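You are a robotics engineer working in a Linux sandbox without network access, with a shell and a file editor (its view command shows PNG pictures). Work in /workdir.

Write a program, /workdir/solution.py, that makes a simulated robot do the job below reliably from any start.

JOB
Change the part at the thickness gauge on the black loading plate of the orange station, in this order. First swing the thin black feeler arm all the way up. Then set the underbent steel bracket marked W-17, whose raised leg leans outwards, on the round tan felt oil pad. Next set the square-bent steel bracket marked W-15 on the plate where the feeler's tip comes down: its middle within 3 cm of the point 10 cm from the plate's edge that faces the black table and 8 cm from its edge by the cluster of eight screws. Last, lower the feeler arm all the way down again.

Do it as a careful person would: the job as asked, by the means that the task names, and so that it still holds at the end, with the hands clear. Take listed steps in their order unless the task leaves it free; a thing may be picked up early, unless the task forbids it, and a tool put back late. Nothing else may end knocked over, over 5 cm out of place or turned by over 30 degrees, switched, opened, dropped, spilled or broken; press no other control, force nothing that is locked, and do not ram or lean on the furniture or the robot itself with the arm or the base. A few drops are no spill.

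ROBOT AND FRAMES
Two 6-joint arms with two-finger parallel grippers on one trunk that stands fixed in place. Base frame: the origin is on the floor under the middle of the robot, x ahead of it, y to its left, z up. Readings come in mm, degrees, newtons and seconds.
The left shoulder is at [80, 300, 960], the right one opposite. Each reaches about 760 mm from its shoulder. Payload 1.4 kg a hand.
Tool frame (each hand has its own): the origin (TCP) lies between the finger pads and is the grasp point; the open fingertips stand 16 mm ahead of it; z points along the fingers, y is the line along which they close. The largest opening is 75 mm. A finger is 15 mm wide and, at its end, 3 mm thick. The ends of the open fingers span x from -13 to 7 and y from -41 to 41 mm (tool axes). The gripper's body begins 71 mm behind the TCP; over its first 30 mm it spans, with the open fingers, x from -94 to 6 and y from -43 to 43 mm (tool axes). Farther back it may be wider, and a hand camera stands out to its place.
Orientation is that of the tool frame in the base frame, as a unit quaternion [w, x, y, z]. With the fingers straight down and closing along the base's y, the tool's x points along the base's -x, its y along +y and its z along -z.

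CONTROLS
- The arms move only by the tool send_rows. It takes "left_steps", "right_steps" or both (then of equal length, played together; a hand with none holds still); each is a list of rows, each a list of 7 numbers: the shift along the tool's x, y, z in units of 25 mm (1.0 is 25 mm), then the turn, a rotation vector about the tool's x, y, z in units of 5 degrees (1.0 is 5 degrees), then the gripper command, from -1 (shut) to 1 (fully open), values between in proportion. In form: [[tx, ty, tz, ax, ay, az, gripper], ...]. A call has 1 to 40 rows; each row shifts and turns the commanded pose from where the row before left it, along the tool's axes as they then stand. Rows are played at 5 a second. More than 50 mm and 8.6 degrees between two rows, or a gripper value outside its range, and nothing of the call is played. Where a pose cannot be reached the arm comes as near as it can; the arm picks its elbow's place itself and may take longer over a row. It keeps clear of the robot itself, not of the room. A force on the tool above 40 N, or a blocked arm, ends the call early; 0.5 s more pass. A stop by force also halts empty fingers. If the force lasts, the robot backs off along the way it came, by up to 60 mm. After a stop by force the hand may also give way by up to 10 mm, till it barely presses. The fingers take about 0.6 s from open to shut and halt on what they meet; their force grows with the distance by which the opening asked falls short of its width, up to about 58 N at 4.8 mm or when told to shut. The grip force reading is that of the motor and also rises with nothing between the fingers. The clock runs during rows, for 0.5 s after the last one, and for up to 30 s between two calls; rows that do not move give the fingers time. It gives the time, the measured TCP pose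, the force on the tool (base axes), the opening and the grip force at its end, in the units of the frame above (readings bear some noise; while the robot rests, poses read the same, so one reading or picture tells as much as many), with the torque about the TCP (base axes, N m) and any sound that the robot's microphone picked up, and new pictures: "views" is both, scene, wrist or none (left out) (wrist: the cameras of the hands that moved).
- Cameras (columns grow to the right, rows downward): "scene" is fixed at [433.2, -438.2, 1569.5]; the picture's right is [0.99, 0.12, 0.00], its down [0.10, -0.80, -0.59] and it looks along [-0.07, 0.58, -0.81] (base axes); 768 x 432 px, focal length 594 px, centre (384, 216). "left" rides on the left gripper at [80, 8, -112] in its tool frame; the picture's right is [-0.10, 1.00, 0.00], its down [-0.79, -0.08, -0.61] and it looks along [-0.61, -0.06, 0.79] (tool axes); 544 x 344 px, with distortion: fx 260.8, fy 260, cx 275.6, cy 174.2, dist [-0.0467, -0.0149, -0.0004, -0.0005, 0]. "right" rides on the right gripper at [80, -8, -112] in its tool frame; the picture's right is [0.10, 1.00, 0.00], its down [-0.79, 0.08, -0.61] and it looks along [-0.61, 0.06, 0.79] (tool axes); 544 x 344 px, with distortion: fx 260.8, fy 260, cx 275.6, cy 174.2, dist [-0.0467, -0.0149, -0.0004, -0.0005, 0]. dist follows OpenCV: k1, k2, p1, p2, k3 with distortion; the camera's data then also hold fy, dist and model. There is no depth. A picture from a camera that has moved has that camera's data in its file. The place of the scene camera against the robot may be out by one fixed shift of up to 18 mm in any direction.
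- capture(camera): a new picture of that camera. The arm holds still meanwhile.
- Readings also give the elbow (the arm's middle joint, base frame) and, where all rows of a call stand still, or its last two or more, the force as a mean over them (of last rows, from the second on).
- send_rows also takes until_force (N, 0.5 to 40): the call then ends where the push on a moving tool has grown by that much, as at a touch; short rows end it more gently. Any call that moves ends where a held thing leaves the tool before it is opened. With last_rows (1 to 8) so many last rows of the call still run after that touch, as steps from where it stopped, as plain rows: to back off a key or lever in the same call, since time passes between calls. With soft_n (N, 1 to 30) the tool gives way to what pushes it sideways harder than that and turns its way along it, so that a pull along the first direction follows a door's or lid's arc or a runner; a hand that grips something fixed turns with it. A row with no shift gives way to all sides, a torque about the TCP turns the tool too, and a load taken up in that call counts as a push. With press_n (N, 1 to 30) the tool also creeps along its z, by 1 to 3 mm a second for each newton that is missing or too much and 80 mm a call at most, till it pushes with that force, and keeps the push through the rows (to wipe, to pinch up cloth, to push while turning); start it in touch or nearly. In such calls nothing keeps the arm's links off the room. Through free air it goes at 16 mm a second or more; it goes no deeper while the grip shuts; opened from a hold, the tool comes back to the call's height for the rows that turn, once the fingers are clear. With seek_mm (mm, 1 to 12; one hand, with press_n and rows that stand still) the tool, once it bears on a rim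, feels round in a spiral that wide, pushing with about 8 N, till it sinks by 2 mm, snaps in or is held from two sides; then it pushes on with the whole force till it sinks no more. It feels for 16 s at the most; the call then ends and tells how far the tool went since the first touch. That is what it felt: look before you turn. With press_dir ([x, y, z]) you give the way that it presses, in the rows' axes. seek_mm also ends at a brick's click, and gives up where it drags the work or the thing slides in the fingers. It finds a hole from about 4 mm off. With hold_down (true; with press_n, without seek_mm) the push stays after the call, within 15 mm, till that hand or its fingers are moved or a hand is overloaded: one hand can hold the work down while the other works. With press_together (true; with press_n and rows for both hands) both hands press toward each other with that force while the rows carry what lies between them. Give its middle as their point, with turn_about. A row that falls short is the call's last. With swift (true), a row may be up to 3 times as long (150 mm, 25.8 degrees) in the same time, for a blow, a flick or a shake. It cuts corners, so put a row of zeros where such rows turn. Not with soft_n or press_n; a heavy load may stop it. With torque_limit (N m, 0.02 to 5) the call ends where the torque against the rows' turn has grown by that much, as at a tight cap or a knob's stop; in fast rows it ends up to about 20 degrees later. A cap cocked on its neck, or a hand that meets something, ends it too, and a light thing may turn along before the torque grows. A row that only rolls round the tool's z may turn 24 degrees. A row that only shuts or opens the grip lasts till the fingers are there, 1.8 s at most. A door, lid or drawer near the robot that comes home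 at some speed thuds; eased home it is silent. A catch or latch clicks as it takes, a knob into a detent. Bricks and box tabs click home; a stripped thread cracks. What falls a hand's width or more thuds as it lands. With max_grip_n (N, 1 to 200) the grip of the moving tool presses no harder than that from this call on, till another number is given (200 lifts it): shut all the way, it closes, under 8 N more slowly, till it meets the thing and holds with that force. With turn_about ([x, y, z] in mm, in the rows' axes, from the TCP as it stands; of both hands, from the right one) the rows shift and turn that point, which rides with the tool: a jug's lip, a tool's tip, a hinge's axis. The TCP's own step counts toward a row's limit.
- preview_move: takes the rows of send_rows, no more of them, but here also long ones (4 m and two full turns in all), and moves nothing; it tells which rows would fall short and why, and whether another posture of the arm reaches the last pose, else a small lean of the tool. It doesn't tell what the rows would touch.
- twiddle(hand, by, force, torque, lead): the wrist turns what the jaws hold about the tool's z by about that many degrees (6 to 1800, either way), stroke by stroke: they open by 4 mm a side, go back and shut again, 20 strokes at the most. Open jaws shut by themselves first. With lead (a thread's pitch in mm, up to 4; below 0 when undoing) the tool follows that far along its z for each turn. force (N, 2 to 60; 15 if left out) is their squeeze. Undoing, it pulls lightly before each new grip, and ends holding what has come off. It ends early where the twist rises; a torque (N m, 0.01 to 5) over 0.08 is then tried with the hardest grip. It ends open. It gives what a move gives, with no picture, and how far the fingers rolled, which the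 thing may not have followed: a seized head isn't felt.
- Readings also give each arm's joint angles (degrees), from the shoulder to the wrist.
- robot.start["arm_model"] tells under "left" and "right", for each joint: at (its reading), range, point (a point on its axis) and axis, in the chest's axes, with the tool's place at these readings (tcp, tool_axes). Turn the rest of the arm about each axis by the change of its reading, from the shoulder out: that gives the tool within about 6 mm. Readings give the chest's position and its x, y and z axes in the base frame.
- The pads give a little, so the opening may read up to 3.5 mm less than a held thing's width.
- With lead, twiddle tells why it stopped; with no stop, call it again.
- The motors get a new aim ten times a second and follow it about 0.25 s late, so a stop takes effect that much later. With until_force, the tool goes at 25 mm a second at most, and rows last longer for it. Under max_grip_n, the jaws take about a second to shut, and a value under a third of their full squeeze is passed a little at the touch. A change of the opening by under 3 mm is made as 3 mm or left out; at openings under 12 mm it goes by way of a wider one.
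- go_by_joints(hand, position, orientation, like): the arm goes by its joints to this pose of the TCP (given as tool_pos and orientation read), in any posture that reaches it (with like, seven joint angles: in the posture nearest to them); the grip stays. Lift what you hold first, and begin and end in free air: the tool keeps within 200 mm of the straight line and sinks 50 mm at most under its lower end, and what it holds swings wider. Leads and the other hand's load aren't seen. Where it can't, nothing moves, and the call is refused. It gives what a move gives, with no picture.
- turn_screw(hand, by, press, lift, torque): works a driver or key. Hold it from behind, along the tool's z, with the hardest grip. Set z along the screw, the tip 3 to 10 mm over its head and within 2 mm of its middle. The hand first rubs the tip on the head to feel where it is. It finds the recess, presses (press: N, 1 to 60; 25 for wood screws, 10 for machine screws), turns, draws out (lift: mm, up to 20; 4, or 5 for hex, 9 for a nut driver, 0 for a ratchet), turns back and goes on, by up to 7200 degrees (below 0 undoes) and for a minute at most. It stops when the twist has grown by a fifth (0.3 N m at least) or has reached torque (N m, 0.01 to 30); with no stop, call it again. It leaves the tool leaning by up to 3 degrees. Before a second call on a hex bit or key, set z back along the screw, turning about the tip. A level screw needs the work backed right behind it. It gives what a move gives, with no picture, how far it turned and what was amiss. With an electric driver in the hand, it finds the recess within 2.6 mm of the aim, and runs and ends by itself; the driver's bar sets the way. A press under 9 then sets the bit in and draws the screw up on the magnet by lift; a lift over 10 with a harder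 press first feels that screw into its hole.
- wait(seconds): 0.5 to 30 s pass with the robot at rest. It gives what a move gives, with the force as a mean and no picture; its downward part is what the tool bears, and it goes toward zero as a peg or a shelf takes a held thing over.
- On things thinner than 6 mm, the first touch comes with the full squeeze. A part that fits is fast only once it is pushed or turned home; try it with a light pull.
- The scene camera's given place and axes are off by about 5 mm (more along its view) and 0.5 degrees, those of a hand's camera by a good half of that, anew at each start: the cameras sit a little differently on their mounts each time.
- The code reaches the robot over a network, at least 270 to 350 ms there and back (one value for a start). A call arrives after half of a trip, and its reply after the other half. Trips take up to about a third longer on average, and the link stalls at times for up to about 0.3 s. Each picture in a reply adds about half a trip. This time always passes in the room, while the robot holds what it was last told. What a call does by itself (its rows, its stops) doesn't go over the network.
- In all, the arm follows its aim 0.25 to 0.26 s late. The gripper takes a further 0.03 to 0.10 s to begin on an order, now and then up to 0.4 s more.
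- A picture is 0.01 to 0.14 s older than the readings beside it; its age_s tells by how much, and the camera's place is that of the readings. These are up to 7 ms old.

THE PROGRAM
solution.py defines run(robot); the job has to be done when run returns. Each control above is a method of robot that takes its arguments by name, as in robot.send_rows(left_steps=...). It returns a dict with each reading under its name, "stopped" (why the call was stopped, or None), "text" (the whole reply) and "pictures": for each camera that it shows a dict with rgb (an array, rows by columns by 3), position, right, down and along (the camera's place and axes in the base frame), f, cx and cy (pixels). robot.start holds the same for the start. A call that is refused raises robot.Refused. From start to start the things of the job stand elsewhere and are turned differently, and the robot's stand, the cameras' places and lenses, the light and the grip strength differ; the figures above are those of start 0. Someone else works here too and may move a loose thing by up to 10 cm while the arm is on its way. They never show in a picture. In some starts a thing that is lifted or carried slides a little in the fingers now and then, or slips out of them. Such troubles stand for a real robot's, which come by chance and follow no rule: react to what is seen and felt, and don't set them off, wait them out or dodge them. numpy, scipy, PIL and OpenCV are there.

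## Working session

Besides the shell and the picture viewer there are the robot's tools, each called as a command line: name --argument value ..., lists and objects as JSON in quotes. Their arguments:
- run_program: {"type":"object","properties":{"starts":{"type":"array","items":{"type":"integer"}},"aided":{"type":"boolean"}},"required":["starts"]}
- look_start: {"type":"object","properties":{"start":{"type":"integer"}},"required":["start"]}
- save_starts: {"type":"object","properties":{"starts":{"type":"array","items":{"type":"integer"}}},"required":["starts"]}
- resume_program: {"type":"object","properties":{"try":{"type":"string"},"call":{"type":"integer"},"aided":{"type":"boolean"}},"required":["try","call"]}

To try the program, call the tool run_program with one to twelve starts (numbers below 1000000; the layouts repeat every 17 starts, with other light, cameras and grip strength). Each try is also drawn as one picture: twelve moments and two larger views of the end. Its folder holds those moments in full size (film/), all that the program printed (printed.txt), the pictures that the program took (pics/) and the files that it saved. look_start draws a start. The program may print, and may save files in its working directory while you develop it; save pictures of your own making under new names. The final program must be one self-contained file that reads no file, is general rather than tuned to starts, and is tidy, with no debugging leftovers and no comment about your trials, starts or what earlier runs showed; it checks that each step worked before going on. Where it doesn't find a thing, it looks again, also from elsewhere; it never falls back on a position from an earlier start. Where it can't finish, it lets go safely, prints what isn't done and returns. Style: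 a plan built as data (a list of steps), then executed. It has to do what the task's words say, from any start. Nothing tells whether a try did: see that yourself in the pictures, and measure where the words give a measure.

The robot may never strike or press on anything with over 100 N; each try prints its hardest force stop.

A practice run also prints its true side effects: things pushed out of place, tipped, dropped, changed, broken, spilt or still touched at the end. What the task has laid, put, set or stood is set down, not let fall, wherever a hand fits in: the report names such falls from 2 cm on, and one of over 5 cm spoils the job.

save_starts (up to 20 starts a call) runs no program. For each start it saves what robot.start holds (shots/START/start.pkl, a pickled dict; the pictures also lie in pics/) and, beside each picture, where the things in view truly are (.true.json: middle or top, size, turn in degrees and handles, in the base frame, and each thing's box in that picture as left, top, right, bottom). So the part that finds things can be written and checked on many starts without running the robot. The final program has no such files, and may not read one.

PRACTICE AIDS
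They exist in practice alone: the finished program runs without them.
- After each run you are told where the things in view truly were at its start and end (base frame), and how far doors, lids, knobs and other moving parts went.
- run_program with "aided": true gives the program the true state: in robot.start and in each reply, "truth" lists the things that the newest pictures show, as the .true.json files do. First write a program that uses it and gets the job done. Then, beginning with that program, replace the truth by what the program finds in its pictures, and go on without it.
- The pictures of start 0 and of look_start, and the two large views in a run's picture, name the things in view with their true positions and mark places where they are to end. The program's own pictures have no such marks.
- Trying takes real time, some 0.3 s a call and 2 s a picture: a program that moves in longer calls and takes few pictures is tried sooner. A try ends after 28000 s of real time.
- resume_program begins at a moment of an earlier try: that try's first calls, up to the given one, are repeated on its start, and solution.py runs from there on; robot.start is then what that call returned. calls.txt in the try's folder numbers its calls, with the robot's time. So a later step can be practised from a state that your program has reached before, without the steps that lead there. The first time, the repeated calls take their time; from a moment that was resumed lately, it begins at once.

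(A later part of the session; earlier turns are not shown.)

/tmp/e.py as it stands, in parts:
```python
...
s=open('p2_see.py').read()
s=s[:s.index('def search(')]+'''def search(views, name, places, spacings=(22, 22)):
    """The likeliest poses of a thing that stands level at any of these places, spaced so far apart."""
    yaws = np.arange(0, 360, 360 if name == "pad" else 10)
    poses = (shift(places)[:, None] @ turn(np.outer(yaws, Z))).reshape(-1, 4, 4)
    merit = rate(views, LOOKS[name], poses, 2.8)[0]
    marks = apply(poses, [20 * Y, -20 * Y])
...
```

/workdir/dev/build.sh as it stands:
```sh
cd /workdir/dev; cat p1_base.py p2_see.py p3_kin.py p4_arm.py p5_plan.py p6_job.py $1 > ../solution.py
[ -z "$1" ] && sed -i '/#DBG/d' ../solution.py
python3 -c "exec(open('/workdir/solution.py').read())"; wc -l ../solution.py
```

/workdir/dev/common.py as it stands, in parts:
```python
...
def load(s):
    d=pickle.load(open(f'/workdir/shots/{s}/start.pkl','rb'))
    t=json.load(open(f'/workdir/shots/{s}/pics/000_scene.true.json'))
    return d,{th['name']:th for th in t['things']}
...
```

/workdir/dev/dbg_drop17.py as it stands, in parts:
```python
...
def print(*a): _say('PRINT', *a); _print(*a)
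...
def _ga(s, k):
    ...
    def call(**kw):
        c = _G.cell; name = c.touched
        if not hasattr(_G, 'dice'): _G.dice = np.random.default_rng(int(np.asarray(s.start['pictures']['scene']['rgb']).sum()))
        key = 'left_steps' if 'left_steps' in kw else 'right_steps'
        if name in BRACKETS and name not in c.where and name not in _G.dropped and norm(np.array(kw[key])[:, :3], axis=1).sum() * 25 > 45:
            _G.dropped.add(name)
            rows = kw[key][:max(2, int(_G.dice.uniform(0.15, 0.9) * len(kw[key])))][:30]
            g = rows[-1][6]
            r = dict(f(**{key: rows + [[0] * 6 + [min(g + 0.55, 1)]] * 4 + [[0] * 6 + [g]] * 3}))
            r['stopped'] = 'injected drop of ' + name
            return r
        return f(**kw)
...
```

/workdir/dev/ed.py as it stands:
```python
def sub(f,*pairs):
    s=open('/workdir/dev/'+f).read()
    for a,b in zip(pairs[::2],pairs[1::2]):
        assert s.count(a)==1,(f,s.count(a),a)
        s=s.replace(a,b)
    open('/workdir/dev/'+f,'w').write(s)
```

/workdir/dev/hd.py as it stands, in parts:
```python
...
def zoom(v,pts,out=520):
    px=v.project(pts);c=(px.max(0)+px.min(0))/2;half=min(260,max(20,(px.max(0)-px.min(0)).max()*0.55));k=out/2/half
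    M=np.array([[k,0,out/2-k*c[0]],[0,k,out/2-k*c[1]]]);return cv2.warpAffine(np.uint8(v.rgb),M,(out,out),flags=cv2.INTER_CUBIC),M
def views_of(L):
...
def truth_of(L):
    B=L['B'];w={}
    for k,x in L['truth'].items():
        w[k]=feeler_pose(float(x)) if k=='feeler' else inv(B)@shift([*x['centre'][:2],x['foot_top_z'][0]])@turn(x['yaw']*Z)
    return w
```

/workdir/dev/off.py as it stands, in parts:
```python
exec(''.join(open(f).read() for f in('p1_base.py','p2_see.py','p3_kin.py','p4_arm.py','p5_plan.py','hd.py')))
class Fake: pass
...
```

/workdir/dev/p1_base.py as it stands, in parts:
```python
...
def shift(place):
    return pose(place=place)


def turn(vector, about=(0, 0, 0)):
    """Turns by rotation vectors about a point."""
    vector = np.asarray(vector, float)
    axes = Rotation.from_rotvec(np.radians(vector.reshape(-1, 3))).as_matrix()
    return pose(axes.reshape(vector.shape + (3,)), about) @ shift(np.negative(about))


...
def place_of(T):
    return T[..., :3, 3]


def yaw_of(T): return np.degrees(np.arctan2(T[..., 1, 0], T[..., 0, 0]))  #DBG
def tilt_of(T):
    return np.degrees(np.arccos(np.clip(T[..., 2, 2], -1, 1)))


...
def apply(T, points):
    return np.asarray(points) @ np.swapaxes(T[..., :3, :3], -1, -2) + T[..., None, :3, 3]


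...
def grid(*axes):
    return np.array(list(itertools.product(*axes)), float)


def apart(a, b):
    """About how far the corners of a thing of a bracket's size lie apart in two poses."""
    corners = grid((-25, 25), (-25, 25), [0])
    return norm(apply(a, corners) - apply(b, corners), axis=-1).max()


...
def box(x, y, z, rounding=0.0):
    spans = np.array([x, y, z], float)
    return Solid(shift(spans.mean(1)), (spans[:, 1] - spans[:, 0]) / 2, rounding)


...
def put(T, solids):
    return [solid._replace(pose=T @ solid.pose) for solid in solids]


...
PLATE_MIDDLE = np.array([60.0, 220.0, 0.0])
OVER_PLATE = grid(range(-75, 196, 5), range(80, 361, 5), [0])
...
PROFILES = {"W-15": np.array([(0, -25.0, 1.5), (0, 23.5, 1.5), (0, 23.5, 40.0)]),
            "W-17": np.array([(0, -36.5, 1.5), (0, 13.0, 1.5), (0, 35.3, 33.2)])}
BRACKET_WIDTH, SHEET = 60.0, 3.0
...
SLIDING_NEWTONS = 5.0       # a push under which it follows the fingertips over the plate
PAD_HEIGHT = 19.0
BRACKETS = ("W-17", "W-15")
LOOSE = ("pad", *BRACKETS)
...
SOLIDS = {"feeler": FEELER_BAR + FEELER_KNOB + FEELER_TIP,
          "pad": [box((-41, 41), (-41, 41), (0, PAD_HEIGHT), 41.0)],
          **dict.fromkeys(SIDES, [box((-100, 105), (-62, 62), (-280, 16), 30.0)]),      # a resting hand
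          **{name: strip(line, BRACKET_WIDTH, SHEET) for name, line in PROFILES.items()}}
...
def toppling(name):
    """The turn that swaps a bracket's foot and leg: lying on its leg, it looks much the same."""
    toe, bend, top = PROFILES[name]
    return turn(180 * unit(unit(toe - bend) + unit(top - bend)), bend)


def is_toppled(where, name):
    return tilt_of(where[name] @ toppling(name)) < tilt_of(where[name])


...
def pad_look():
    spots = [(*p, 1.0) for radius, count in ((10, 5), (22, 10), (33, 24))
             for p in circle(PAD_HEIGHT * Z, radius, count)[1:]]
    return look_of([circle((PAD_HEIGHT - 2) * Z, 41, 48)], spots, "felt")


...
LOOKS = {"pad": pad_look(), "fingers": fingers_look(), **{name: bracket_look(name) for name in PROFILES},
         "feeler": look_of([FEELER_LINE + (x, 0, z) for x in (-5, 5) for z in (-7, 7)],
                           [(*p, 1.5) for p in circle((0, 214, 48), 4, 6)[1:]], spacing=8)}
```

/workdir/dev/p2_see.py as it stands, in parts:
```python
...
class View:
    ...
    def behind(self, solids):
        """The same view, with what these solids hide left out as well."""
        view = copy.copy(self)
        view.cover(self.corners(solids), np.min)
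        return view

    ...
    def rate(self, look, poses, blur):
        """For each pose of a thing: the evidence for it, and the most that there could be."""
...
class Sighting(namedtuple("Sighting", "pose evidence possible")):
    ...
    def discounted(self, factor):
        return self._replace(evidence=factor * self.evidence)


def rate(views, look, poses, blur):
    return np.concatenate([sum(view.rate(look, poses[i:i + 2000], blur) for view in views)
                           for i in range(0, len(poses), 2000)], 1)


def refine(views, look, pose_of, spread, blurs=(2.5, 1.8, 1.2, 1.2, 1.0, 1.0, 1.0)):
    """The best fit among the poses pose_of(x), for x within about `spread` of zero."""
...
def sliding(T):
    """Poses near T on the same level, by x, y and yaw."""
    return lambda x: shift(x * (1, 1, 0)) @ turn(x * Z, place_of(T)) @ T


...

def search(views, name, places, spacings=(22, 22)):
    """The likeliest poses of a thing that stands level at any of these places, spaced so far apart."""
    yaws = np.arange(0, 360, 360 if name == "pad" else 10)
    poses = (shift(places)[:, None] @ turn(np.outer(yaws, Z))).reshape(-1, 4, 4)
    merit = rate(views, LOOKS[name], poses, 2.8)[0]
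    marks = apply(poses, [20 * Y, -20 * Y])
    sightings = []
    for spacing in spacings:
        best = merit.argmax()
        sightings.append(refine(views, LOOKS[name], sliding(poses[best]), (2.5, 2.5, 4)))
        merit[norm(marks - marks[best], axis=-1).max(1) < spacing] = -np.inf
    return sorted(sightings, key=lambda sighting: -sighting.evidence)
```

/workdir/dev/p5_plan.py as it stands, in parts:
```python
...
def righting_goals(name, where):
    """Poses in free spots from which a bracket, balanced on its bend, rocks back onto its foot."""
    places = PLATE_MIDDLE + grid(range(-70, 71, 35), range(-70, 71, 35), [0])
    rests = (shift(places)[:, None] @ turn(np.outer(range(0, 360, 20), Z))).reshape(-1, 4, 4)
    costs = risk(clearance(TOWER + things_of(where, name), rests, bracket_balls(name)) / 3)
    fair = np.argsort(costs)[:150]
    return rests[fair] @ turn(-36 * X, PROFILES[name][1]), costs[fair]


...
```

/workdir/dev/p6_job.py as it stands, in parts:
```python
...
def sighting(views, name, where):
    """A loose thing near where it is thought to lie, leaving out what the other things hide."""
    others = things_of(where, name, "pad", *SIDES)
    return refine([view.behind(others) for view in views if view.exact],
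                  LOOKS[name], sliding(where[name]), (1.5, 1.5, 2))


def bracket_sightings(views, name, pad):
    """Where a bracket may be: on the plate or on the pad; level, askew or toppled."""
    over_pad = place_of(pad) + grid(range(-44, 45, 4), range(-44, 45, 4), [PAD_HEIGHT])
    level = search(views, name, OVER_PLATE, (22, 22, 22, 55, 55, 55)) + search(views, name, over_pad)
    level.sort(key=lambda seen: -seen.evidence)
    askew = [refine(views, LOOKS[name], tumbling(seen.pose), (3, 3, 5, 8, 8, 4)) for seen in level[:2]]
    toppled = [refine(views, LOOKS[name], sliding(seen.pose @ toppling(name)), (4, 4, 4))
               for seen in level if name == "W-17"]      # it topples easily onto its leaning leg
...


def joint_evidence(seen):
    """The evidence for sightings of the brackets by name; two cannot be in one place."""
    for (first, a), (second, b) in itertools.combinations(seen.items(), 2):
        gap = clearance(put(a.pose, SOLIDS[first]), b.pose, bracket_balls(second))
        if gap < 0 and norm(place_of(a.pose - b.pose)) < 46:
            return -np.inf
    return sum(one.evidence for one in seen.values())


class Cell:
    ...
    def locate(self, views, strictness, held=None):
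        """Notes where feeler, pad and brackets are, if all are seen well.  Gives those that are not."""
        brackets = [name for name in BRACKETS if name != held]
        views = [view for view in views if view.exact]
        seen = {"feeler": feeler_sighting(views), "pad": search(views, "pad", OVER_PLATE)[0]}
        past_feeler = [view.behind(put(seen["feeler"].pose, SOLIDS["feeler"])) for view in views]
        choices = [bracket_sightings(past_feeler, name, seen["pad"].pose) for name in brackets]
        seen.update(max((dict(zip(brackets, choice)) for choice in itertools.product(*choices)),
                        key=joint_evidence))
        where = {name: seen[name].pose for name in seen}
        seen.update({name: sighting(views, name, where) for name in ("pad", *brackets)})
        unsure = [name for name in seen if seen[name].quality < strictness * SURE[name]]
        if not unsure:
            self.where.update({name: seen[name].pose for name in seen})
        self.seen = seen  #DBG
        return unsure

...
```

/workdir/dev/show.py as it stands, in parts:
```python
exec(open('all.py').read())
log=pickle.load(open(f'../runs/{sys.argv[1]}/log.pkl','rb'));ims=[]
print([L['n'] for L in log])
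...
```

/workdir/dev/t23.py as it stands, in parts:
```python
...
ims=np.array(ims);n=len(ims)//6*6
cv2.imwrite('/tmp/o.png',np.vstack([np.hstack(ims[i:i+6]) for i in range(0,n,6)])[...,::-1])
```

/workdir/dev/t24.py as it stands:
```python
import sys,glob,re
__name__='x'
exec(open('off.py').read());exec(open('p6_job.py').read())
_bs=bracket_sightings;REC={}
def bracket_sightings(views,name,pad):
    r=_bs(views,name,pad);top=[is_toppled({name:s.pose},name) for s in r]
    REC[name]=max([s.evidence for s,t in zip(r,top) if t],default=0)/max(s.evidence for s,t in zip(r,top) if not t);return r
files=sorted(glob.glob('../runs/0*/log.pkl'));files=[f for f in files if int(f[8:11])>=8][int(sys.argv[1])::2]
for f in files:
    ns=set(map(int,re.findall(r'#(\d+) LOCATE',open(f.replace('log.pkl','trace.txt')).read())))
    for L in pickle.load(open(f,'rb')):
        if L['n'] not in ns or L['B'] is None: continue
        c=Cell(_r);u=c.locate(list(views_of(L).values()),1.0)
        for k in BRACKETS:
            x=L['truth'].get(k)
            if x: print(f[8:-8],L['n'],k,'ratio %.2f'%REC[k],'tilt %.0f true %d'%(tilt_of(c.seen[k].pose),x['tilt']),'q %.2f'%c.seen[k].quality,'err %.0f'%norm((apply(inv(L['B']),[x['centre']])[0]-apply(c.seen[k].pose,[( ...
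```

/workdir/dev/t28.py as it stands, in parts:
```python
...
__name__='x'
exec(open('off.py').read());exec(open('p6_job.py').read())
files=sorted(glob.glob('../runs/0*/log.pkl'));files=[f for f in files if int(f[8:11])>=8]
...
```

run_program --starts '[518,523]' --aided true

```text
start 518: the program ran to its end; ended at 201 s after 77 calls; force stops 0; side effects: none; picture: runs/023_start518/film.png
truly, at the start (base frame, mm): thickness feeler arm middle [512.0, -76.0, 808.0], turned to -0.0 degrees (shut 0.0, open 40.0); underbent steel bracket middle [407.0, 50.0, 817.0], turned 55.0 degrees; felt oil pad middle [490.0, 115.0, 809.0], turned -106.0 degrees; steel angle bracket middle [546.0, 25.0, 820.0], turned -44.0 degrees; thickness feeler spot top [435.0, 25.0, 800.0], turned 45.0 degrees; thin steel cover plate middle [697.0, -343.0, 761.0], turned 41.0 degrees; third sensor pin middle [473.0, -616.0, 767.0], slid to -0.0 (shut 0.0, open 0.0); degreaser pad middle [815.0, -260.0, 776.0], turned 45.0 degrees; thick steel cover plate middle [795.0, -449.0, 761.0], turned 50.0 degrees
truly, at the end (base frame, mm): thickness feeler arm middle [550.0, -115.0, 871.0], turned to 39.7 degrees (shut 0.0, open 40.0); underbent steel bracket middle [448.0, 77.0, 829.0], turned 56.0 degrees; felt oil pad middle [490.0, 115.0, 809.0], turned -106.0 degrees; steel angle bracket middle [546.0, 25.0, 820.0], turned -44.0 degrees; thickness feeler spot top [435.0, 25.0, 800.0], turned 45.0 degrees
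truly, parts that move: thickness feeler arm turns from 0 (shut) to 40 (open) degrees: -0 at the start, -0 to 40 on the way, 39.7 at the end; third sensor pin slides from 0 (shut) to 0 (open) mm: -0 at the start, -0 to -0 on the way, -0 at the end
Step: swing the feeler arm all the way up
Step: set W-17 on the oil pad
Trouble: injected drop of W-17
Trouble: not found: W-17
Trouble: not found: W-17
Not done: set W-17 on the oil pad; set W-15 at the gauge; lower the feeler arm all the way

start 523: the program ran to its end; ended at 383 s after 175 calls; force stops 0; side effects: none; picture: runs/023_start523/film.png
truly, at the start (base frame, mm): thickness feeler arm middle [512.0, -76.0, 808.0], turned to -0.0 degrees (shut 0.0, open 40.0); underbent steel bracket middle [395.0, 70.0, 817.0], turned 117.0 degrees; felt oil pad middle [483.0, 148.0, 809.0], turned -90.0 degrees; steel angle bracket middle [528.0, -43.0, 820.0], turned -76.0 degrees; thickness feeler spot top [435.0, 25.0, 800.0], turned 45.0 degrees; thin steel cover plate middle [697.0, -343.0, 761.0], turned 41.0 degrees; third sensor pin middle [473.0, -616.0, 767.0], slid to -0.0 (shut 0.0, open 0.0); degreaser pad middle [815.0, -260.0, 776.0], turned 45.0 degrees; thick steel cover plate middle [795.0, -449.0, 761.0], turned 50.0 degrees
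truly, at the end (base frame, mm): thickness feeler arm middle [512.0, -77.0, 810.0], turned to 0.5 degrees (shut 0.0, open 40.0); underbent steel bracket middle [485.0, 142.0, 836.0], turned 180.0 degrees; felt oil pad middle [483.0, 148.0, 809.0], turned -91.0 degrees; steel angle bracket middle [462.0, 4.0, 820.0], turned -4.0 degrees; thickness feeler spot top [435.0, 25.0, 800.0], turned 45.0 degrees
truly, parts that move: thickness feeler arm turns from 0 (shut) to 40 (open) degrees: -0 at the start, -0 to 40 on the way, 0.5 at the end; third sensor pin slides from 0 (shut) to 0 (open) mm: -0 at the start, -0 to -0 on the way, -0 at the end
Step: swing the feeler arm all the way up
Step: set W-17 on the oil pad
Trouble: injected drop of W-17
Step: set W-17 on the oil pad
W-17 lies on its leg and is stood up first.
W-17 stands in a tight spot and is drawn out first.
Step: set W-17 on the oil pad
W-17 lies on its leg and is stood up first.
Step: set W-17 on the oil pad
Trouble: something on the plate is not seen where it was
Step: set W-17 on the oil pad
Step: set W-15 at the gauge
Step: lower the feeler arm all the way
The job is done.
```

```bash
cd /workdir/dev; python3 scan.py 023; cat > t27.py <<'EOF'
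__name__='x'
exec(open('off.py').read());exec(open('p6_job.py').read())
for L in pickle.load(open(f'../runs/{sys.argv[1]}/log.pkl','rb')):
    x=L['truth']['W-17']
    if L['touched'] or not x['tilt']: continue
    V=list(views_of(L).values());w=truth_of(L);k='W-17'
    VV=[v.behind(put(w['feeler'],SOLIDS['feeler'])) for v in V if v.exact]
    p=apply(inv(L['B']),[x['centre']])[0];print(L['n'],p,x['tilt'],x['yaw']-yaw_of(L['B']),place_of(w['pad']))
    print('    ',*[f'{place_of(s.pose).round()} y{yaw_of(s.pose):.0f} t{tilt_of(s.pose):.0f} e{s.evidence:.0f} |' for s in bracket_sightings(VV,k,w['pad'])])
    cv2.imwrite('/tmp/o.png',np.hstack([zoom(v,p+grid((-60,60),(-60,60),(-20,20)),340)[0] for v in V])[...,::-1]);break
EOF
python3 t27.py 023_start518
```

```text
023_start518 #22 miss [ 0 11 -9]; #50 loc W-17 e195 q0.11; #56 loc W-17 e34 q0.08; #62 loc W-17 e35 q0.07; #65 loc W-17 e195 q0.08; #71 loc W-17 e5 q0.11; #77 loc W-17 e27 q0.05 cpu 108
023_start523 #50 loc W-17 e15 q0.47; #50 W-17 l r0.27 o0; #59 miss [ 7  2 -3]; #66 loc W-17 e15 q0.52; #76 inhand err [13 -4 31] slid [-3  0  2] [ 1 -1 -2] q0.56; #80 inhand err [10  4 24] slid [-1 -0 -1] [0 2 2] q0.58 cpu 96
50 [ 62.9 268.   29. ] 24 11.0 [119.5 265.2   0. ]
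     [107. 161.   0.] y-90 t0 e67 | [ 83. 161.   0.] y90 t0 e36 | [100. 155.   0.] y-180 t0 e26 | [46. 74.  0.] y0 t0 e20 | [ 99. 167.   0.] y2 t0 e19 | [ 72. 243.  19.] y-169 t0 e9 | [ 66. 267.   0.] y13 t0 e8 | [ 74. 261.  19.] y26 t0 e0 | [ 83. 161.  -1.] y91 t12 e40 | [117. 162.  11.] y91 t55 e31 | [ 74. 162.  11.] y-91 t55 e14 | [102. 130.  11.] y4 t55 e4 | [46. 96. 11.] y180 t55 e1 | [ 94. 179.  11.] y-171 t55 e13 | [ 71. 232.  30.] y5 t55 e6 | [ 60. 286.  11.] y-164 t55 e10 | [ 63. 280.  30.] y-162 t55 e10 |
```

View /tmp/o.png

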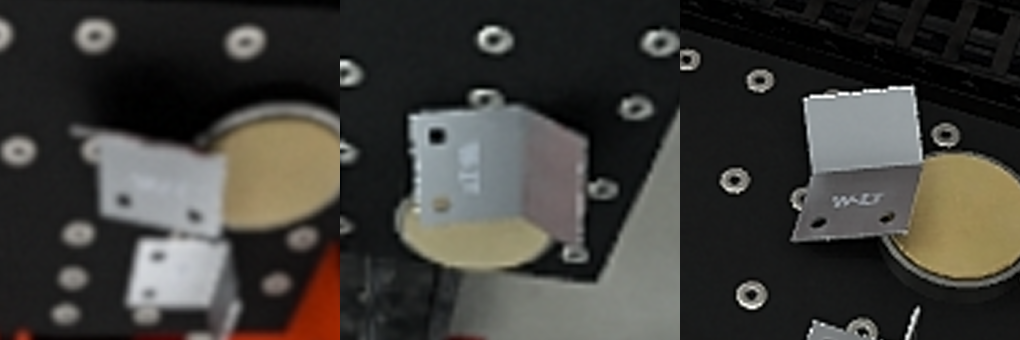

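```bash
cd /workdir/dev; cat > /tmp/e.py <<'EOF'
import sys; sys.path.insert(0,'.')
from ed import sub
s=open('p2_see.py').read()
s=s[:s.index('def search(')]+'''def standing(places):
    """Level poses at these places, turned every way."""
    return (shift(places)[:, None] @ turn(np.outer(range(0, 360, 10), Z))).reshape(-1, 4, 4)


def leaning(name, pad):
    """Poses of a bracket whose foot slopes from the pad's rim down to the plate."""
    bearing, tilt, aside, yaw = grid(range(0, 360, 15), range(14, 43, 7),
                                     range(-15, 16, 5), range(0, 360, 10)).T[..., None]
    slopes = pad @ turn(bearing * Z) @ shift((PAD_RADIUS, 0, PAD_HEIGHT)) @ turn(tilt * Y)
    poses = slopes @ shift(aside * Y) @ turn(yaw * Z)
    corners = np.concatenate([PROFILES[name] + side * BRACKET_WIDTH / 2 * X for side in (-1, 1)])
    lowest = apply(poses, corners)[..., 2:].min(1) - SHEET / 2
    return shift(slopes[:, :3, 0] * lowest / np.sin(np.radians(tilt))) @ poses


def search(views, name, poses, spacings=(22, 22), freedom=sliding, spread=(2.5, 2.5, 4)):
    """Sightings of a thing near the likeliest of these poses, spaced so far apart."""
    merit = rate(views, LOOKS[name], poses, 2.8)[0]
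    marks = apply(poses, [20 * Y, -20 * Y])
    sightings = []
    for spacing in spacings:
        best = merit.argmax()
        sightings.append(refine(views, LOOKS[name], freedom(poses[best]), spread))
        merit[norm(marks - marks[best], axis=-1).max(1) < spacing] = -np.inf
    return sorted(sightings, key=lambda sighting: -sighting.evidence)
'''
open('p2_see.py','w').write(s)
s=open('p6_job.py').read()
a,b=s.index('def bracket_sightings'),s.index('def joint_evidence')
s=s[:a]+'''def bracket_sightings(views, name, pad):
    """Where a bracket may be: on the plate, on the pad, askew on the pad's rim, or toppled."""
    over_pad = place_of(pad) + grid(range(-44, 45, 4), range(-44, 45, 4), [PAD_HEIGHT])
    level = search(views, name, standing(OVER_PLATE), spacings=(22, 22, 22, 55, 55, 55))
    level += search(views, name, standing(over_pad))
    askew = search(views, name, leaning(name, pad), freedom=tumbling, spread=(2.5, 2.5, 2, 3, 3, 4))
    toppled = [refine(views, LOOKS[name], sliding(seen.pose @ toppling(name)), (4, 4, 4))
               for seen in level if name == "W-17"]      # it topples easily onto its leaning leg
    return (level + [seen.discounted(0.85) for seen in askew if tilt_of(seen.pose) > 7]
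            + [seen.discounted(0.9) for seen in toppled])


'''+s[b:]
open('p6_job.py','w').write(s)
sub('p6_job.py','search(views, "pad", OVER_PLATE)','search(views, "pad", shift(OVER_PLATE))')
sub('p1_base.py','PAD_HEIGHT = 19.0\n','PAD_RADIUS, PAD_HEIGHT = 41.0, 19.0\n',
'[box((-41, 41), (-41, 41), (0, PAD_HEIGHT), 41.0)]','[box((-PAD_RADIUS, PAD_RADIUS), (-PAD_RADIUS, PAD_RADIUS), (0, PAD_HEIGHT), PAD_RADIUS)]',
'* Z, 41, 48)','* Z, PAD_RADIUS, 48)')
sub('p5_plan.py','''    places = PLATE_MIDDLE + grid(range(-70, 71, 35), range(-70, 71, 35), [0])
    rests = (shift(places)[:, None] @ turn(np.outer(range(0, 360, 20), Z))).reshape(-1, 4, 4)
''','''    rests = standing(PLATE_MIDDLE + grid(range(-70, 71, 35), range(-70, 71, 35), [0]))[::2]
''')
sub('t24.py','top=[is_toppled({name:s.pose},name) for s in r]','top=[tilt_of(s.pose)>5 for s in r]')
EOF
python3 /tmp/e.py; python3 t27.py 023_start518; export OMP_NUM_THREADS=1 OPENBLAS_NUM_THREADS=1; (python3 t24.py 0 > /tmp/a0.txt 2>&1 & python3 t24.py 1 > /tmp/a1.txt 2>&1; wait; cat /tmp/a0.txt /tmp/a1.txt > /tmp/a.txt; (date; wc -l /tmp/a.txt; awk '$7>7 || $9>3 || $13>6 || $5>0.85' /tmp/a.txt) > /tmp/res.txt)
```

```text
50 [ 62.9 268.   29. ] 24 11.0 [119.5 265.2   0. ]
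     [107. 161.   0.] y-90 t0 e67 | [ 83. 161.   0.] y90 t0 e36 | [100. 155.   0.] y-180 t0 e26 | [46. 74.  0.] y0 t0 e20 | [ 99. 167.   0.] y2 t0 e19 | [ 66. 267.   0.] y13 t0 e8 | [ 72. 243.  19.] y-169 t0 e9 | [ 74. 261.  19.] y26 t0 e0 | [ 70. 266.  13.] y11 t25 e75 | [ 86. 260.  26.] y-71 t34 e16 | [117. 162.  11.] y91 t55 e31 | [ 74. 162.  11.] y-91 t55 e14 | [102. 130.  11.] y4 t55 e4 | [46. 96. 11.] y180 t55 e1 | [ 94. 179.  11.] y-171 t55 e13 | [ 60. 286.  11.] y-164 t55 e10 | [ 71. 232.  30.] y5 t55 e6 | [ 63. 280.  30.] y-162 t55 e10 |
Still running in the background as job /tmp/bash_jobs.1000/f988f8e37f2c (pid 6880).
```

```bash
cat /tmp/res.txt | cut -c5-; cd /workdir/dev; sed -i 's/uniform(0.15, 0.9)/uniform(0.4, 0.75)/' dbg_drop17.py; bash build.sh dbg_drop17.py
```

```text
Dec 24 13:44:53 UTC 2026
/tmp/a.txt
start514 114 W-17 ratio 1.08 tilt 55 true 0 q 0.62 err 28 2
start514 114 W-15 ratio 0.95 tilt 0 true 3 q 0.18 err 162 2
start523 50 W-17 ratio 1.19 tilt 55 true 55 q 0.46 err 1 0
start523 66 W-17 ratio 1.36 tilt 55 true 55 q 0.51 err 0 0
start523 98 W-17 ratio 0.92 tilt 55 true 55 q 0.36 err 1 0
start523 125 W-17 ratio 1.43 tilt 55 true 55 q 0.37 err 1 0
start523 159 W-17 ratio 1.10 tilt 55 true 55 q 0.37 err 1 0
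start523 181 W-17 ratio 1.50 tilt 55 true 55 q 0.35 err 1 0
start523 50 W-17 ratio 1.20 tilt 55 true 55 q 0.47 err 0 0
start523 66 W-17 ratio 1.42 tilt 55 true 55 q 0.52 err 0 0
start510 50 W-17 ratio 1.61 tilt 18 true 20 q 0.56 err 2 0
start510 50 W-15 ratio 0.86 tilt 0 true 0 q 0.43 err 1 0
start516 137 W-15 ratio 0.86 tilt 0 true 0 q 0.54 err 2 0
start518 50 W-17 ratio 1.50 tilt 55 true 55 q 0.53 err 1 0
start518 76 W-17 ratio 1.34 tilt 55 true 55 q 0.44 err 2 0
start518 50 W-17 ratio 1.11 tilt 25 true 24 q 0.39 err 1 0
start518 65 W-17 ratio 1.13 tilt 24 true 24 q 0.39 err 0 0
1516 ../solution.py
```

run_program --starts '[518,680,683,686,689,690,691,694]' --aided true

```text
start 518: the program ran to its end; ended at 386 s after 168 calls; force stops 0; side effects: none; picture: runs/024_start518/film.png
truly, at the start (base frame, mm): thickness feeler arm middle [512.0, -76.0, 808.0], turned to -0.0 degrees (shut 0.0, open 40.0); underbent steel bracket middle [407.0, 50.0, 817.0], turned 55.0 degrees; felt oil pad middle [490.0, 115.0, 809.0], turned -106.0 degrees; steel angle bracket middle [546.0, 25.0, 820.0], turned -44.0 degrees; thickness feeler spot top [435.0, 25.0, 800.0], turned 45.0 degrees; thin steel cover plate middle [697.0, -343.0, 761.0], turned 41.0 degrees; third sensor pin middle [473.0, -616.0, 767.0], slid to -0.0 (shut 0.0, open 0.0); degreaser pad middle [815.0, -260.0, 776.0], turned 45.0 degrees; thick steel cover plate middle [795.0, -449.0, 761.0], turned 50.0 degrees
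truly, at the end (base frame, mm): thickness feeler arm middle [512.0, -77.0, 810.0], turned to 0.5 degrees (shut 0.0, open 40.0); underbent steel bracket middle [495.0, 118.0, 836.0], turned -44.0 degrees; felt oil pad middle [491.0, 114.0, 809.0], turned -105.0 degrees; steel angle bracket middle [460.0, -1.0, 820.0], turned -14.0 degrees; thickness feeler spot top [435.0, 25.0, 800.0], turned 45.0 degrees
truly, parts that move: thickness feeler arm turns from 0 (shut) to 40 (open) degrees: -0 at the start, -0 to 40 on the way, 0.5 at the end; third sensor pin slides from 0 (shut) to 0 (open) mm: -0 at the start, -0 to -0 on the way, -0 at the end
Step: swing the feeler arm all the way up
Step: set W-17 on the oil pad
Trouble: injected drop of W-17
Step: set W-17 on the oil pad
W-17 lies on its leg and is stood up first.
Step: set W-17 on the oil pad
W-17 lies on its leg and is stood up first.
Step: set W-17 on the oil pad
Step: set W-15 at the gauge
Step: lower the feeler arm all the way
The job is done.

start 680: the program ran to its end; ended at 370 s after 160 calls; force stops 0; side effects: none; picture: runs/024_start680/film.png
truly, at the start (base frame, mm): thickness feeler arm middle [547.0, -112.0, 808.0], turned to -0.0 degrees (shut 0.0, open 40.0); underbent steel bracket middle [447.0, 32.0, 817.0], turned -178.0 degrees; felt oil pad middle [529.0, 116.0, 809.0], turned 123.0 degrees; steel angle bracket middle [595.0, -35.0, 820.0], turned 87.0 degrees; thickness feeler spot top [470.0, -11.0, 800.0], turned 45.0 degrees; thin steel cover plate middle [732.0, -378.0, 761.0], turned 41.0 degrees; third sensor pin middle [508.0, -652.0, 767.0], slid to -0.0 (shut 0.0, open 0.0)
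truly, at the end (base frame, mm): thickness feeler arm middle [548.0, -112.0, 810.0], turned to 0.5 degrees (shut 0.0, open 40.0); underbent steel bracket middle [527.0, 111.0, 836.0], turned 165.0 degrees; felt oil pad middle [529.0, 116.0, 809.0], turned 123.0 degrees; steel angle bracket middle [498.0, -33.0, 820.0], turned -13.0 degrees; thickness feeler spot top [470.0, -11.0, 800.0], turned 45.0 degrees
truly, parts that move: thickness feeler arm turns from 0 (shut) to 40 (open) degrees: -0 at the start, -0 to 40 on the way, 0.5 at the end; third sensor pin slides from 0 (shut) to 0 (open) mm: -0 at the start, -0 to -0 on the way, -0 at the end
Step: swing the feeler arm all the way up
Step: set W-17 on the oil pad
Trouble: injected drop of W-17
Step: set W-17 on the oil pad
W-17 lies on its leg and is stood up first.
W-17 stands in a tight spot and is drawn out first.
Step: set W-17 on the oil pad
W-17 lies on its leg and is stood up first.
Step: set W-17 on the oil pad
Step: set W-15 at the gauge
Step: lower the feeler arm all the way
The job is done.

start 683: the program ran to its end; ended at 402 s after 181 calls; force stops 0; side effects: none; picture: runs/024_start683/film.png
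truly, at the start (base frame, mm): thickness feeler arm middle [547.0, -112.0, 808.0], turned to -0.0 degrees (shut 0.0, open 40.0); underbent steel bracket middle [430.0, 31.0, 817.0], turned 88.0 degrees; felt oil pad middle [564.0, 87.0, 809.0], turned -144.0 degrees; steel angle bracket middle [609.0, 2.0, 820.0], turned -47.0 degrees; thickness feeler spot top [470.0, -11.0, 800.0], turned 45.0 degrees; thin steel cover plate middle [732.0, -378.0, 761.0], turned 41.0 degrees; third sensor pin middle [508.0, -652.0, 767.0], slid to -0.0 (shut 0.0, open 0.0); wide jaw gripper middle [158.0, 627.0, 735.0], turned 45.0 degrees
truly, at the end (base frame, mm): thickness feeler arm middle [548.0, -112.0, 810.0], turned to 0.5 degrees (shut 0.0, open 40.0); underbent steel bracket middle [561.0, 82.0, 836.0], turned 165.0 degrees; felt oil pad middle [564.0, 87.0, 809.0], turned -144.0 degrees; steel angle bracket middle [499.0, -35.0, 820.0], turned -3.0 degrees; thickness feeler spot top [470.0, -11.0, 800.0], turned 45.0 degrees
truly, parts that move: thickness feeler arm turns from 0 (shut) to 40 (open) degrees: -0 at the start, -0 to 40 on the way, 0.5 at the end; third sensor pin slides from 0 (shut) to 0 (open) mm: -0 at the start, -0 to -0 on the way, -0 at the end
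Step: swing the feeler arm all the way up
Step: set W-17 on the oil pad
Trouble: injected drop of W-17
Step: set W-17 on the oil pad
W-17 lies on its leg and is stood up first.
W-17 stands in a tight spot and is drawn out first.
Step: set W-17 on the oil pad
W-17 lies on its leg and is stood up first.
Step: set W-17 on the oil pad
Step: set W-15 at the gauge
W-15 stands in a tight spot and is drawn out first.
Step: set W-15 at the gauge
Step: lower the feeler arm all the way
The job is done.

start 686: the program ran to its end; ended at 278 s after 122 calls; force stops 0; side effects: none; picture: runs/024_start686/film.png
truly, at the start (base frame, mm): thickness feeler arm middle [547.0, -112.0, 808.0], turned to -0.0 degrees (shut 0.0, open 40.0); underbent steel bracket middle [489.0, 6.0, 817.0], turned -141.0 degrees; felt oil pad middle [546.0, 102.0, 809.0], turned 152.0 degrees; steel angle bracket middle [607.0, -27.0, 820.0], turned -19.0 degrees; thickness feeler spot top [470.0, -11.0, 800.0], turned 45.0 degrees; thin steel cover plate middle [732.0, -378.0, 761.0], turned 41.0 degrees; third sensor pin middle [508.0, -652.0, 767.0], slid to -0.0 (shut 0.0, open 0.0)
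truly, at the end (base frame, mm): thickness feeler arm middle [548.0, -112.0, 810.0], turned to 0.5 degrees (shut 0.0, open 40.0); underbent steel bracket middle [560.0, 104.0, 836.0], turned -164.0 degrees; felt oil pad middle [560.0, 111.0, 809.0], turned 153.0 degrees; steel angle bracket middle [498.0, -38.0, 820.0], turned -24.0 degrees; thickness feeler spot top [470.0, -11.0, 800.0], turned 45.0 degrees
truly, parts that move: thickness feeler arm turns from 0 (shut) to 40 (open) degrees: -0 at the start, -0 to 40 on the way, 0.5 at the end; third sensor pin slides from 0 (shut) to 0 (open) mm: -0 at the start, -0 to -0 on the way, -0 at the end
Step: swing the feeler arm all the way up
Step: set W-17 on the oil pad
Trouble: injected drop of W-17
Step: set W-17 on the oil pad
Step: set W-15 at the gauge
Step: lower the feeler arm all the way
The job is done.

start 689: the program ran to its end; ended at 266 s after 118 calls; force stops 0; side effects: none; picture: runs/024_start689/film.png
truly, at the start (base frame, mm): thickness feeler arm middle [547.0, -112.0, 808.0], turned to -0.0 degrees (shut 0.0, open 40.0); underbent steel bracket middle [461.0, 4.0, 817.0], turned 45.0 degrees; felt oil pad middle [544.0, 92.0, 809.0], turned -90.0 degrees; steel angle bracket middle [571.0, -65.0, 820.0], turned 9.0 degrees; thickness feeler spot top [470.0, -11.0, 800.0], turned 45.0 degrees; thin steel cover plate middle [732.0, -378.0, 761.0], turned 41.0 degrees; third sensor pin middle [508.0, -652.0, 767.0], slid to -0.0 (shut 0.0, open 0.0); wide jaw gripper middle [158.0, 627.0, 735.0], turned 45.0 degrees
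truly, at the end (base frame, mm): thickness feeler arm middle [548.0, -112.0, 810.0], turned to 0.5 degrees (shut 0.0, open 40.0); underbent steel bracket middle [542.0, 93.0, 836.0], turned 76.0 degrees; felt oil pad middle [544.0, 92.0, 809.0], turned -90.0 degrees; steel angle bracket middle [494.0, -38.0, 820.0], turned -33.0 degrees; thickness feeler spot top [470.0, -11.0, 800.0], turned 45.0 degrees
truly, parts that move: thickness feeler arm turns from 0 (shut) to 40 (open) degrees: -0 at the start, -0 to 40 on the way, 0.5 at the end; third sensor pin slides from 0 (shut) to 0 (open) mm: -0 at the start, -0 to -0 on the way, -0 at the end
Step: swing the feeler arm all the way up
Step: set W-17 on the oil pad
Trouble: injected drop of W-17
Step: set W-17 on the oil pad
Step: set W-15 at the gauge
Step: lower the feeler arm all the way
The job is done.

start 690: the program ran to its end; ended at 298 s after 132 calls; force stops 0; side effects: none; picture: runs/024_start690/film.png
truly, at the start (base frame, mm): thickness feeler arm middle [516.0, 308.0, 808.0], turned to -0.0 degrees (shut 0.0, open 40.0); underbent steel bracket middle [430.0, 346.0, 817.0], turned 91.0 degrees; felt oil pad middle [322.0, 453.0, 809.0], turned -13.0 degrees; steel angle bracket middle [462.0, 453.0, 820.0], turned 85.0 degrees; thickness feeler spot top [390.0, 325.0, 800.0], turned 90.0 degrees
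truly, at the end (base frame, mm): thickness feeler arm middle [517.0, 308.0, 810.0], turned to 0.5 degrees (shut 0.0, open 40.0); underbent steel bracket middle [322.0, 450.0, 836.0], turned 137.0 degrees; felt oil pad middle [322.0, 453.0, 809.0], turned -13.0 degrees; steel angle bracket middle [420.0, 328.0, 820.0], turned -39.0 degrees; thickness feeler spot top [390.0, 325.0, 800.0], turned 90.0 degrees
truly, parts that move: thickness feeler arm turns from 0 (shut) to 40 (open) degrees: -0 at the start, -0 to 40 on the way, 0.5 at the end
Step: swing the feeler arm all the way up
Step: set W-17 on the oil pad
Trouble: injected drop of W-17
Step: set W-17 on the oil pad
Trouble: something on the plate is not seen where it was
Step: set W-17 on the oil pad
Step: set W-15 at the gauge
Step: lower the feeler arm all the way
The job is done.

start 691: the program ran to its end; ended at 328 s after 147 calls; force stops 0; side effects: none; picture: runs/024_start691/film.png
truly, at the start (base frame, mm): thickness feeler arm middle [547.0, -112.0, 808.0], turned to -0.0 degrees (shut 0.0, open 40.0); underbent steel bracket middle [433.0, 22.0, 817.0], turned 31.0 degrees; felt oil pad middle [499.0, 115.0, 809.0], turned -54.0 degrees; steel angle bracket middle [578.0, -24.0, 820.0], turned 163.0 degrees; thickness feeler spot top [470.0, -11.0, 800.0], turned 45.0 degrees; thin steel cover plate middle [732.0, -378.0, 761.0], turned 41.0 degrees; third sensor pin middle [508.0, -652.0, 767.0], slid to -0.0 (shut 0.0, open 0.0); wide jaw gripper middle [158.0, 627.0, 735.0], turned 45.0 degrees
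truly, at the end (base frame, mm): thickness feeler arm middle [548.0, -112.0, 810.0], turned to 0.5 degrees (shut 0.0, open 40.0); underbent steel bracket middle [504.0, 119.0, 836.0], turned 75.0 degrees; felt oil pad middle [499.0, 117.0, 809.0], turned -55.0 degrees; steel angle bracket middle [485.0, -48.0, 820.0], turned 135.0 degrees; thickness feeler spot top [470.0, -11.0, 800.0], turned 45.0 degrees
truly, parts that move: thickness feeler arm turns from 0 (shut) to 40 (open) degrees: -0 at the start, -0 to 40 on the way, 0.5 at the end; third sensor pin slides from 0 (shut) to 0 (open) mm: -0 at the start, -0 to -0 on the way, -0 at the end
Step: swing the feeler arm all the way up
Step: set W-17 on the oil pad
Trouble: something on the plate is not seen where it was
Step: set W-17 on the oil pad
Trouble: injected drop of W-17
Step: set W-17 on the oil pad
Step: set W-15 at the gauge
Step: lower the feeler arm all the way
The job is done.

start 694: the program ran to its end; ended at 359 s after 153 calls; force stops 0; side effects: none; picture: runs/024_start694/film.png
truly, at the start (base frame, mm): thickness feeler arm middle [547.0, -112.0, 808.0], turned to -0.0 degrees (shut 0.0, open 40.0); underbent steel bracket middle [429.0, 33.0, 817.0], turned -98.0 degrees; felt oil pad middle [549.0, 105.0, 809.0], turned 45.0 degrees; steel angle bracket middle [632.0, 6.0, 820.0], turned -30.0 degrees; thickness feeler spot top [470.0, -11.0, 800.0], turned 45.0 degrees; thin steel cover plate middle [732.0, -378.0, 761.0], turned 41.0 degrees; third sensor pin middle [508.0, -652.0, 767.0], slid to -0.0 (shut 0.0, open 0.0); wide jaw gripper middle [158.0, 627.0, 735.0], turned 45.0 degrees
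truly, at the end (base frame, mm): thickness feeler arm middle [548.0, -112.0, 810.0], turned to 0.5 degrees (shut 0.0, open 40.0); underbent steel bracket middle [554.0, 110.0, 836.0], turned -14.0 degrees; felt oil pad middle [549.0, 105.0, 809.0], turned 45.0 degrees; steel angle bracket middle [497.0, -35.0, 820.0], turned -13.0 degrees; thickness feeler spot top [470.0, -11.0, 800.0], turned 45.0 degrees
truly, parts that move: thickness feeler arm turns from 0 (shut) to 40 (open) degrees: -0 at the start, -0 to 40 on the way, 0.5 at the end; third sensor pin slides from 0 (shut) to 0 (open) mm: -0 at the start, -0 to -0 on the way, -0 at the end
Step: swing the feeler arm all the way up
Step: set W-17 on the oil pad
Trouble: injected drop of W-17
Step: set W-17 on the oil pad
W-17 stands in a tight spot and is drawn out first.
Step: set W-17 on the oil pad
Step: set W-15 at the gauge
W-15 stands in a tight spot and is drawn out first.
Step: set W-15 at the gauge
Step: lower the feeler arm all the way
The job is done.
```

```bash
cd /workdir/dev; python3 scan.py 024; for d in ../runs/024_*; do echo $d $(grep LOCATE $d/trace.txt | grep -o 'W-17[^|]*' | grep -o ' t[0-9]*\]' | tr -d ']\n'); done; bash build.sh; cp ../solution.py sol_v3.py
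```

```text
024_start518 #22 miss [ 1 11 -9]; #50 loc W-17 e16 q0.54; #50 W-17 l r0.70 o75; #60 inhand err [  7 -11  32] slid [ 5 -1 -1] [3 1 5] q0.46; #64 inhand err [-9  6 25] slid [-2  2  1] [3 2 3] q0.62; #75 loc W-17 e14 q0.54; #86 inhand err [-12   5  28] slid [-2 -2  2] [-3 -1 -1] q0.56; #90 inhand err [-10   2  25] slid [ 1  2 -3] [-0 -1 -0] q0.51 cpu 121
024_start680 #50 loc W-17 e15 q0.47; #50 W-17 l r0.34 o0; #52 jump [ 5 -2  0]; #59 miss [ 8  8 -5]; #66 loc W-17 e13 q0.37; #76 inhand err [12  5 30] slid [ 2 -0  0] [ 0 -3  3] q0.58; #80 inhand err [ 0 10 24] slid [-0  2 -1] [ 2  3 -2] q0.54; #118 W-15 r r0.20 o56 cpu 109
024_start683 #39 inhand err [ 0 -1  2] slid [-6 -0  7] [0 2 2] q0.60; #50 loc W-17 e15 q0.61; #50 W-17 l r0.32 o0; #59 miss [ 9 -0 -2]; #66 loc W-17 e16 q0.56; #76 inhand err [12 -7 33] slid [-1  2 -1] [ 1  6 -2] q0.60; #82 inhand err [ 3 10 24] slid [ 0 -2 -1] [1 0 4] q0.73; #120 W-15 r r0.19 o0; #129 miss [10  1 -1] cpu 120
024_start686 #29 W-17 l r0.37 o75; #50 W-17 r r0.26 o48; #61 inhand err [-2 -2  8] slid [ 3 -2 -5] [-1  8  0] q0.62 cpu 89
024_start689  cpu 83
024_start690 #22 miss [  0  14 -10] cpu 93
024_start691 #15 jump [ 9  7 -1]; #31 jump [ 5  2 -1]; #80 inhand err [-2  4  9] slid [-0  3 -7] [3 4 1] q0.60; #87 miss [ 3 -2 10]; #112 miss [ 6  1 -6]; #128 feeler r r0.26 o36 cpu 103
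024_start694 #51 W-17 l r0.34 o0; #60 miss [ 8 -6 -2]; #92 W-15 r r0.18 o0; #102 miss [ 6 -7  0] cpu 109
../runs/024_start518 t0 t0 t55 t55 t0 t0 t0 t0
../runs/024_start680 t0 t0 t55 t55 t0 t0 t0 t0
../runs/024_start683 t0 t0 t55 t55 t0 t0 t0 t0 t0
../runs/024_start686 t0 t0 t0 t0 t0 t0
../runs/024_start689 t0 t0 t0 t0 t0 t0
../runs/024_start690 t0 t0 t0 t0 t0 t0 t0
../runs/024_start691 t0 t0 t0 t0 t0 t0 t0
../runs/024_start694 t0 t0 t0 t0 t0 t0 t0 t0
1417 ../solution.py
```

```bash
cd /workdir; python3 - <<'EOF'
import re,ast
s=open('/workdir/solution.py').read()
print(s.count('\n\n\n\n'), max(map(len,s.splitlines())))
t=ast.parse(s)
names=[n.name for n in ast.walk(t) if isinstance(n,(ast.FunctionDef,ast.ClassDef))]+[x.id for n in t.body if isinstance(n,ast.Assign) for tt in n.targets for x in ast.walk(tt) if isinstance(x,ast.Name)]+[a.asname or a.name for n in t.body if isinstance(n,(ast.Import,ast.ImportFrom)) for a in n.names]
print([n for n in names if len(re.findall(r'\b'+n+r'\b',s))<2])
print(re.findall(r'(?i)truth|\bopen\(|pickle|dbg|inject|layout|trial',s))
EOF
cmp solution.py dev/sol_v3.py
```

```text
0 108
['run']
[]
```

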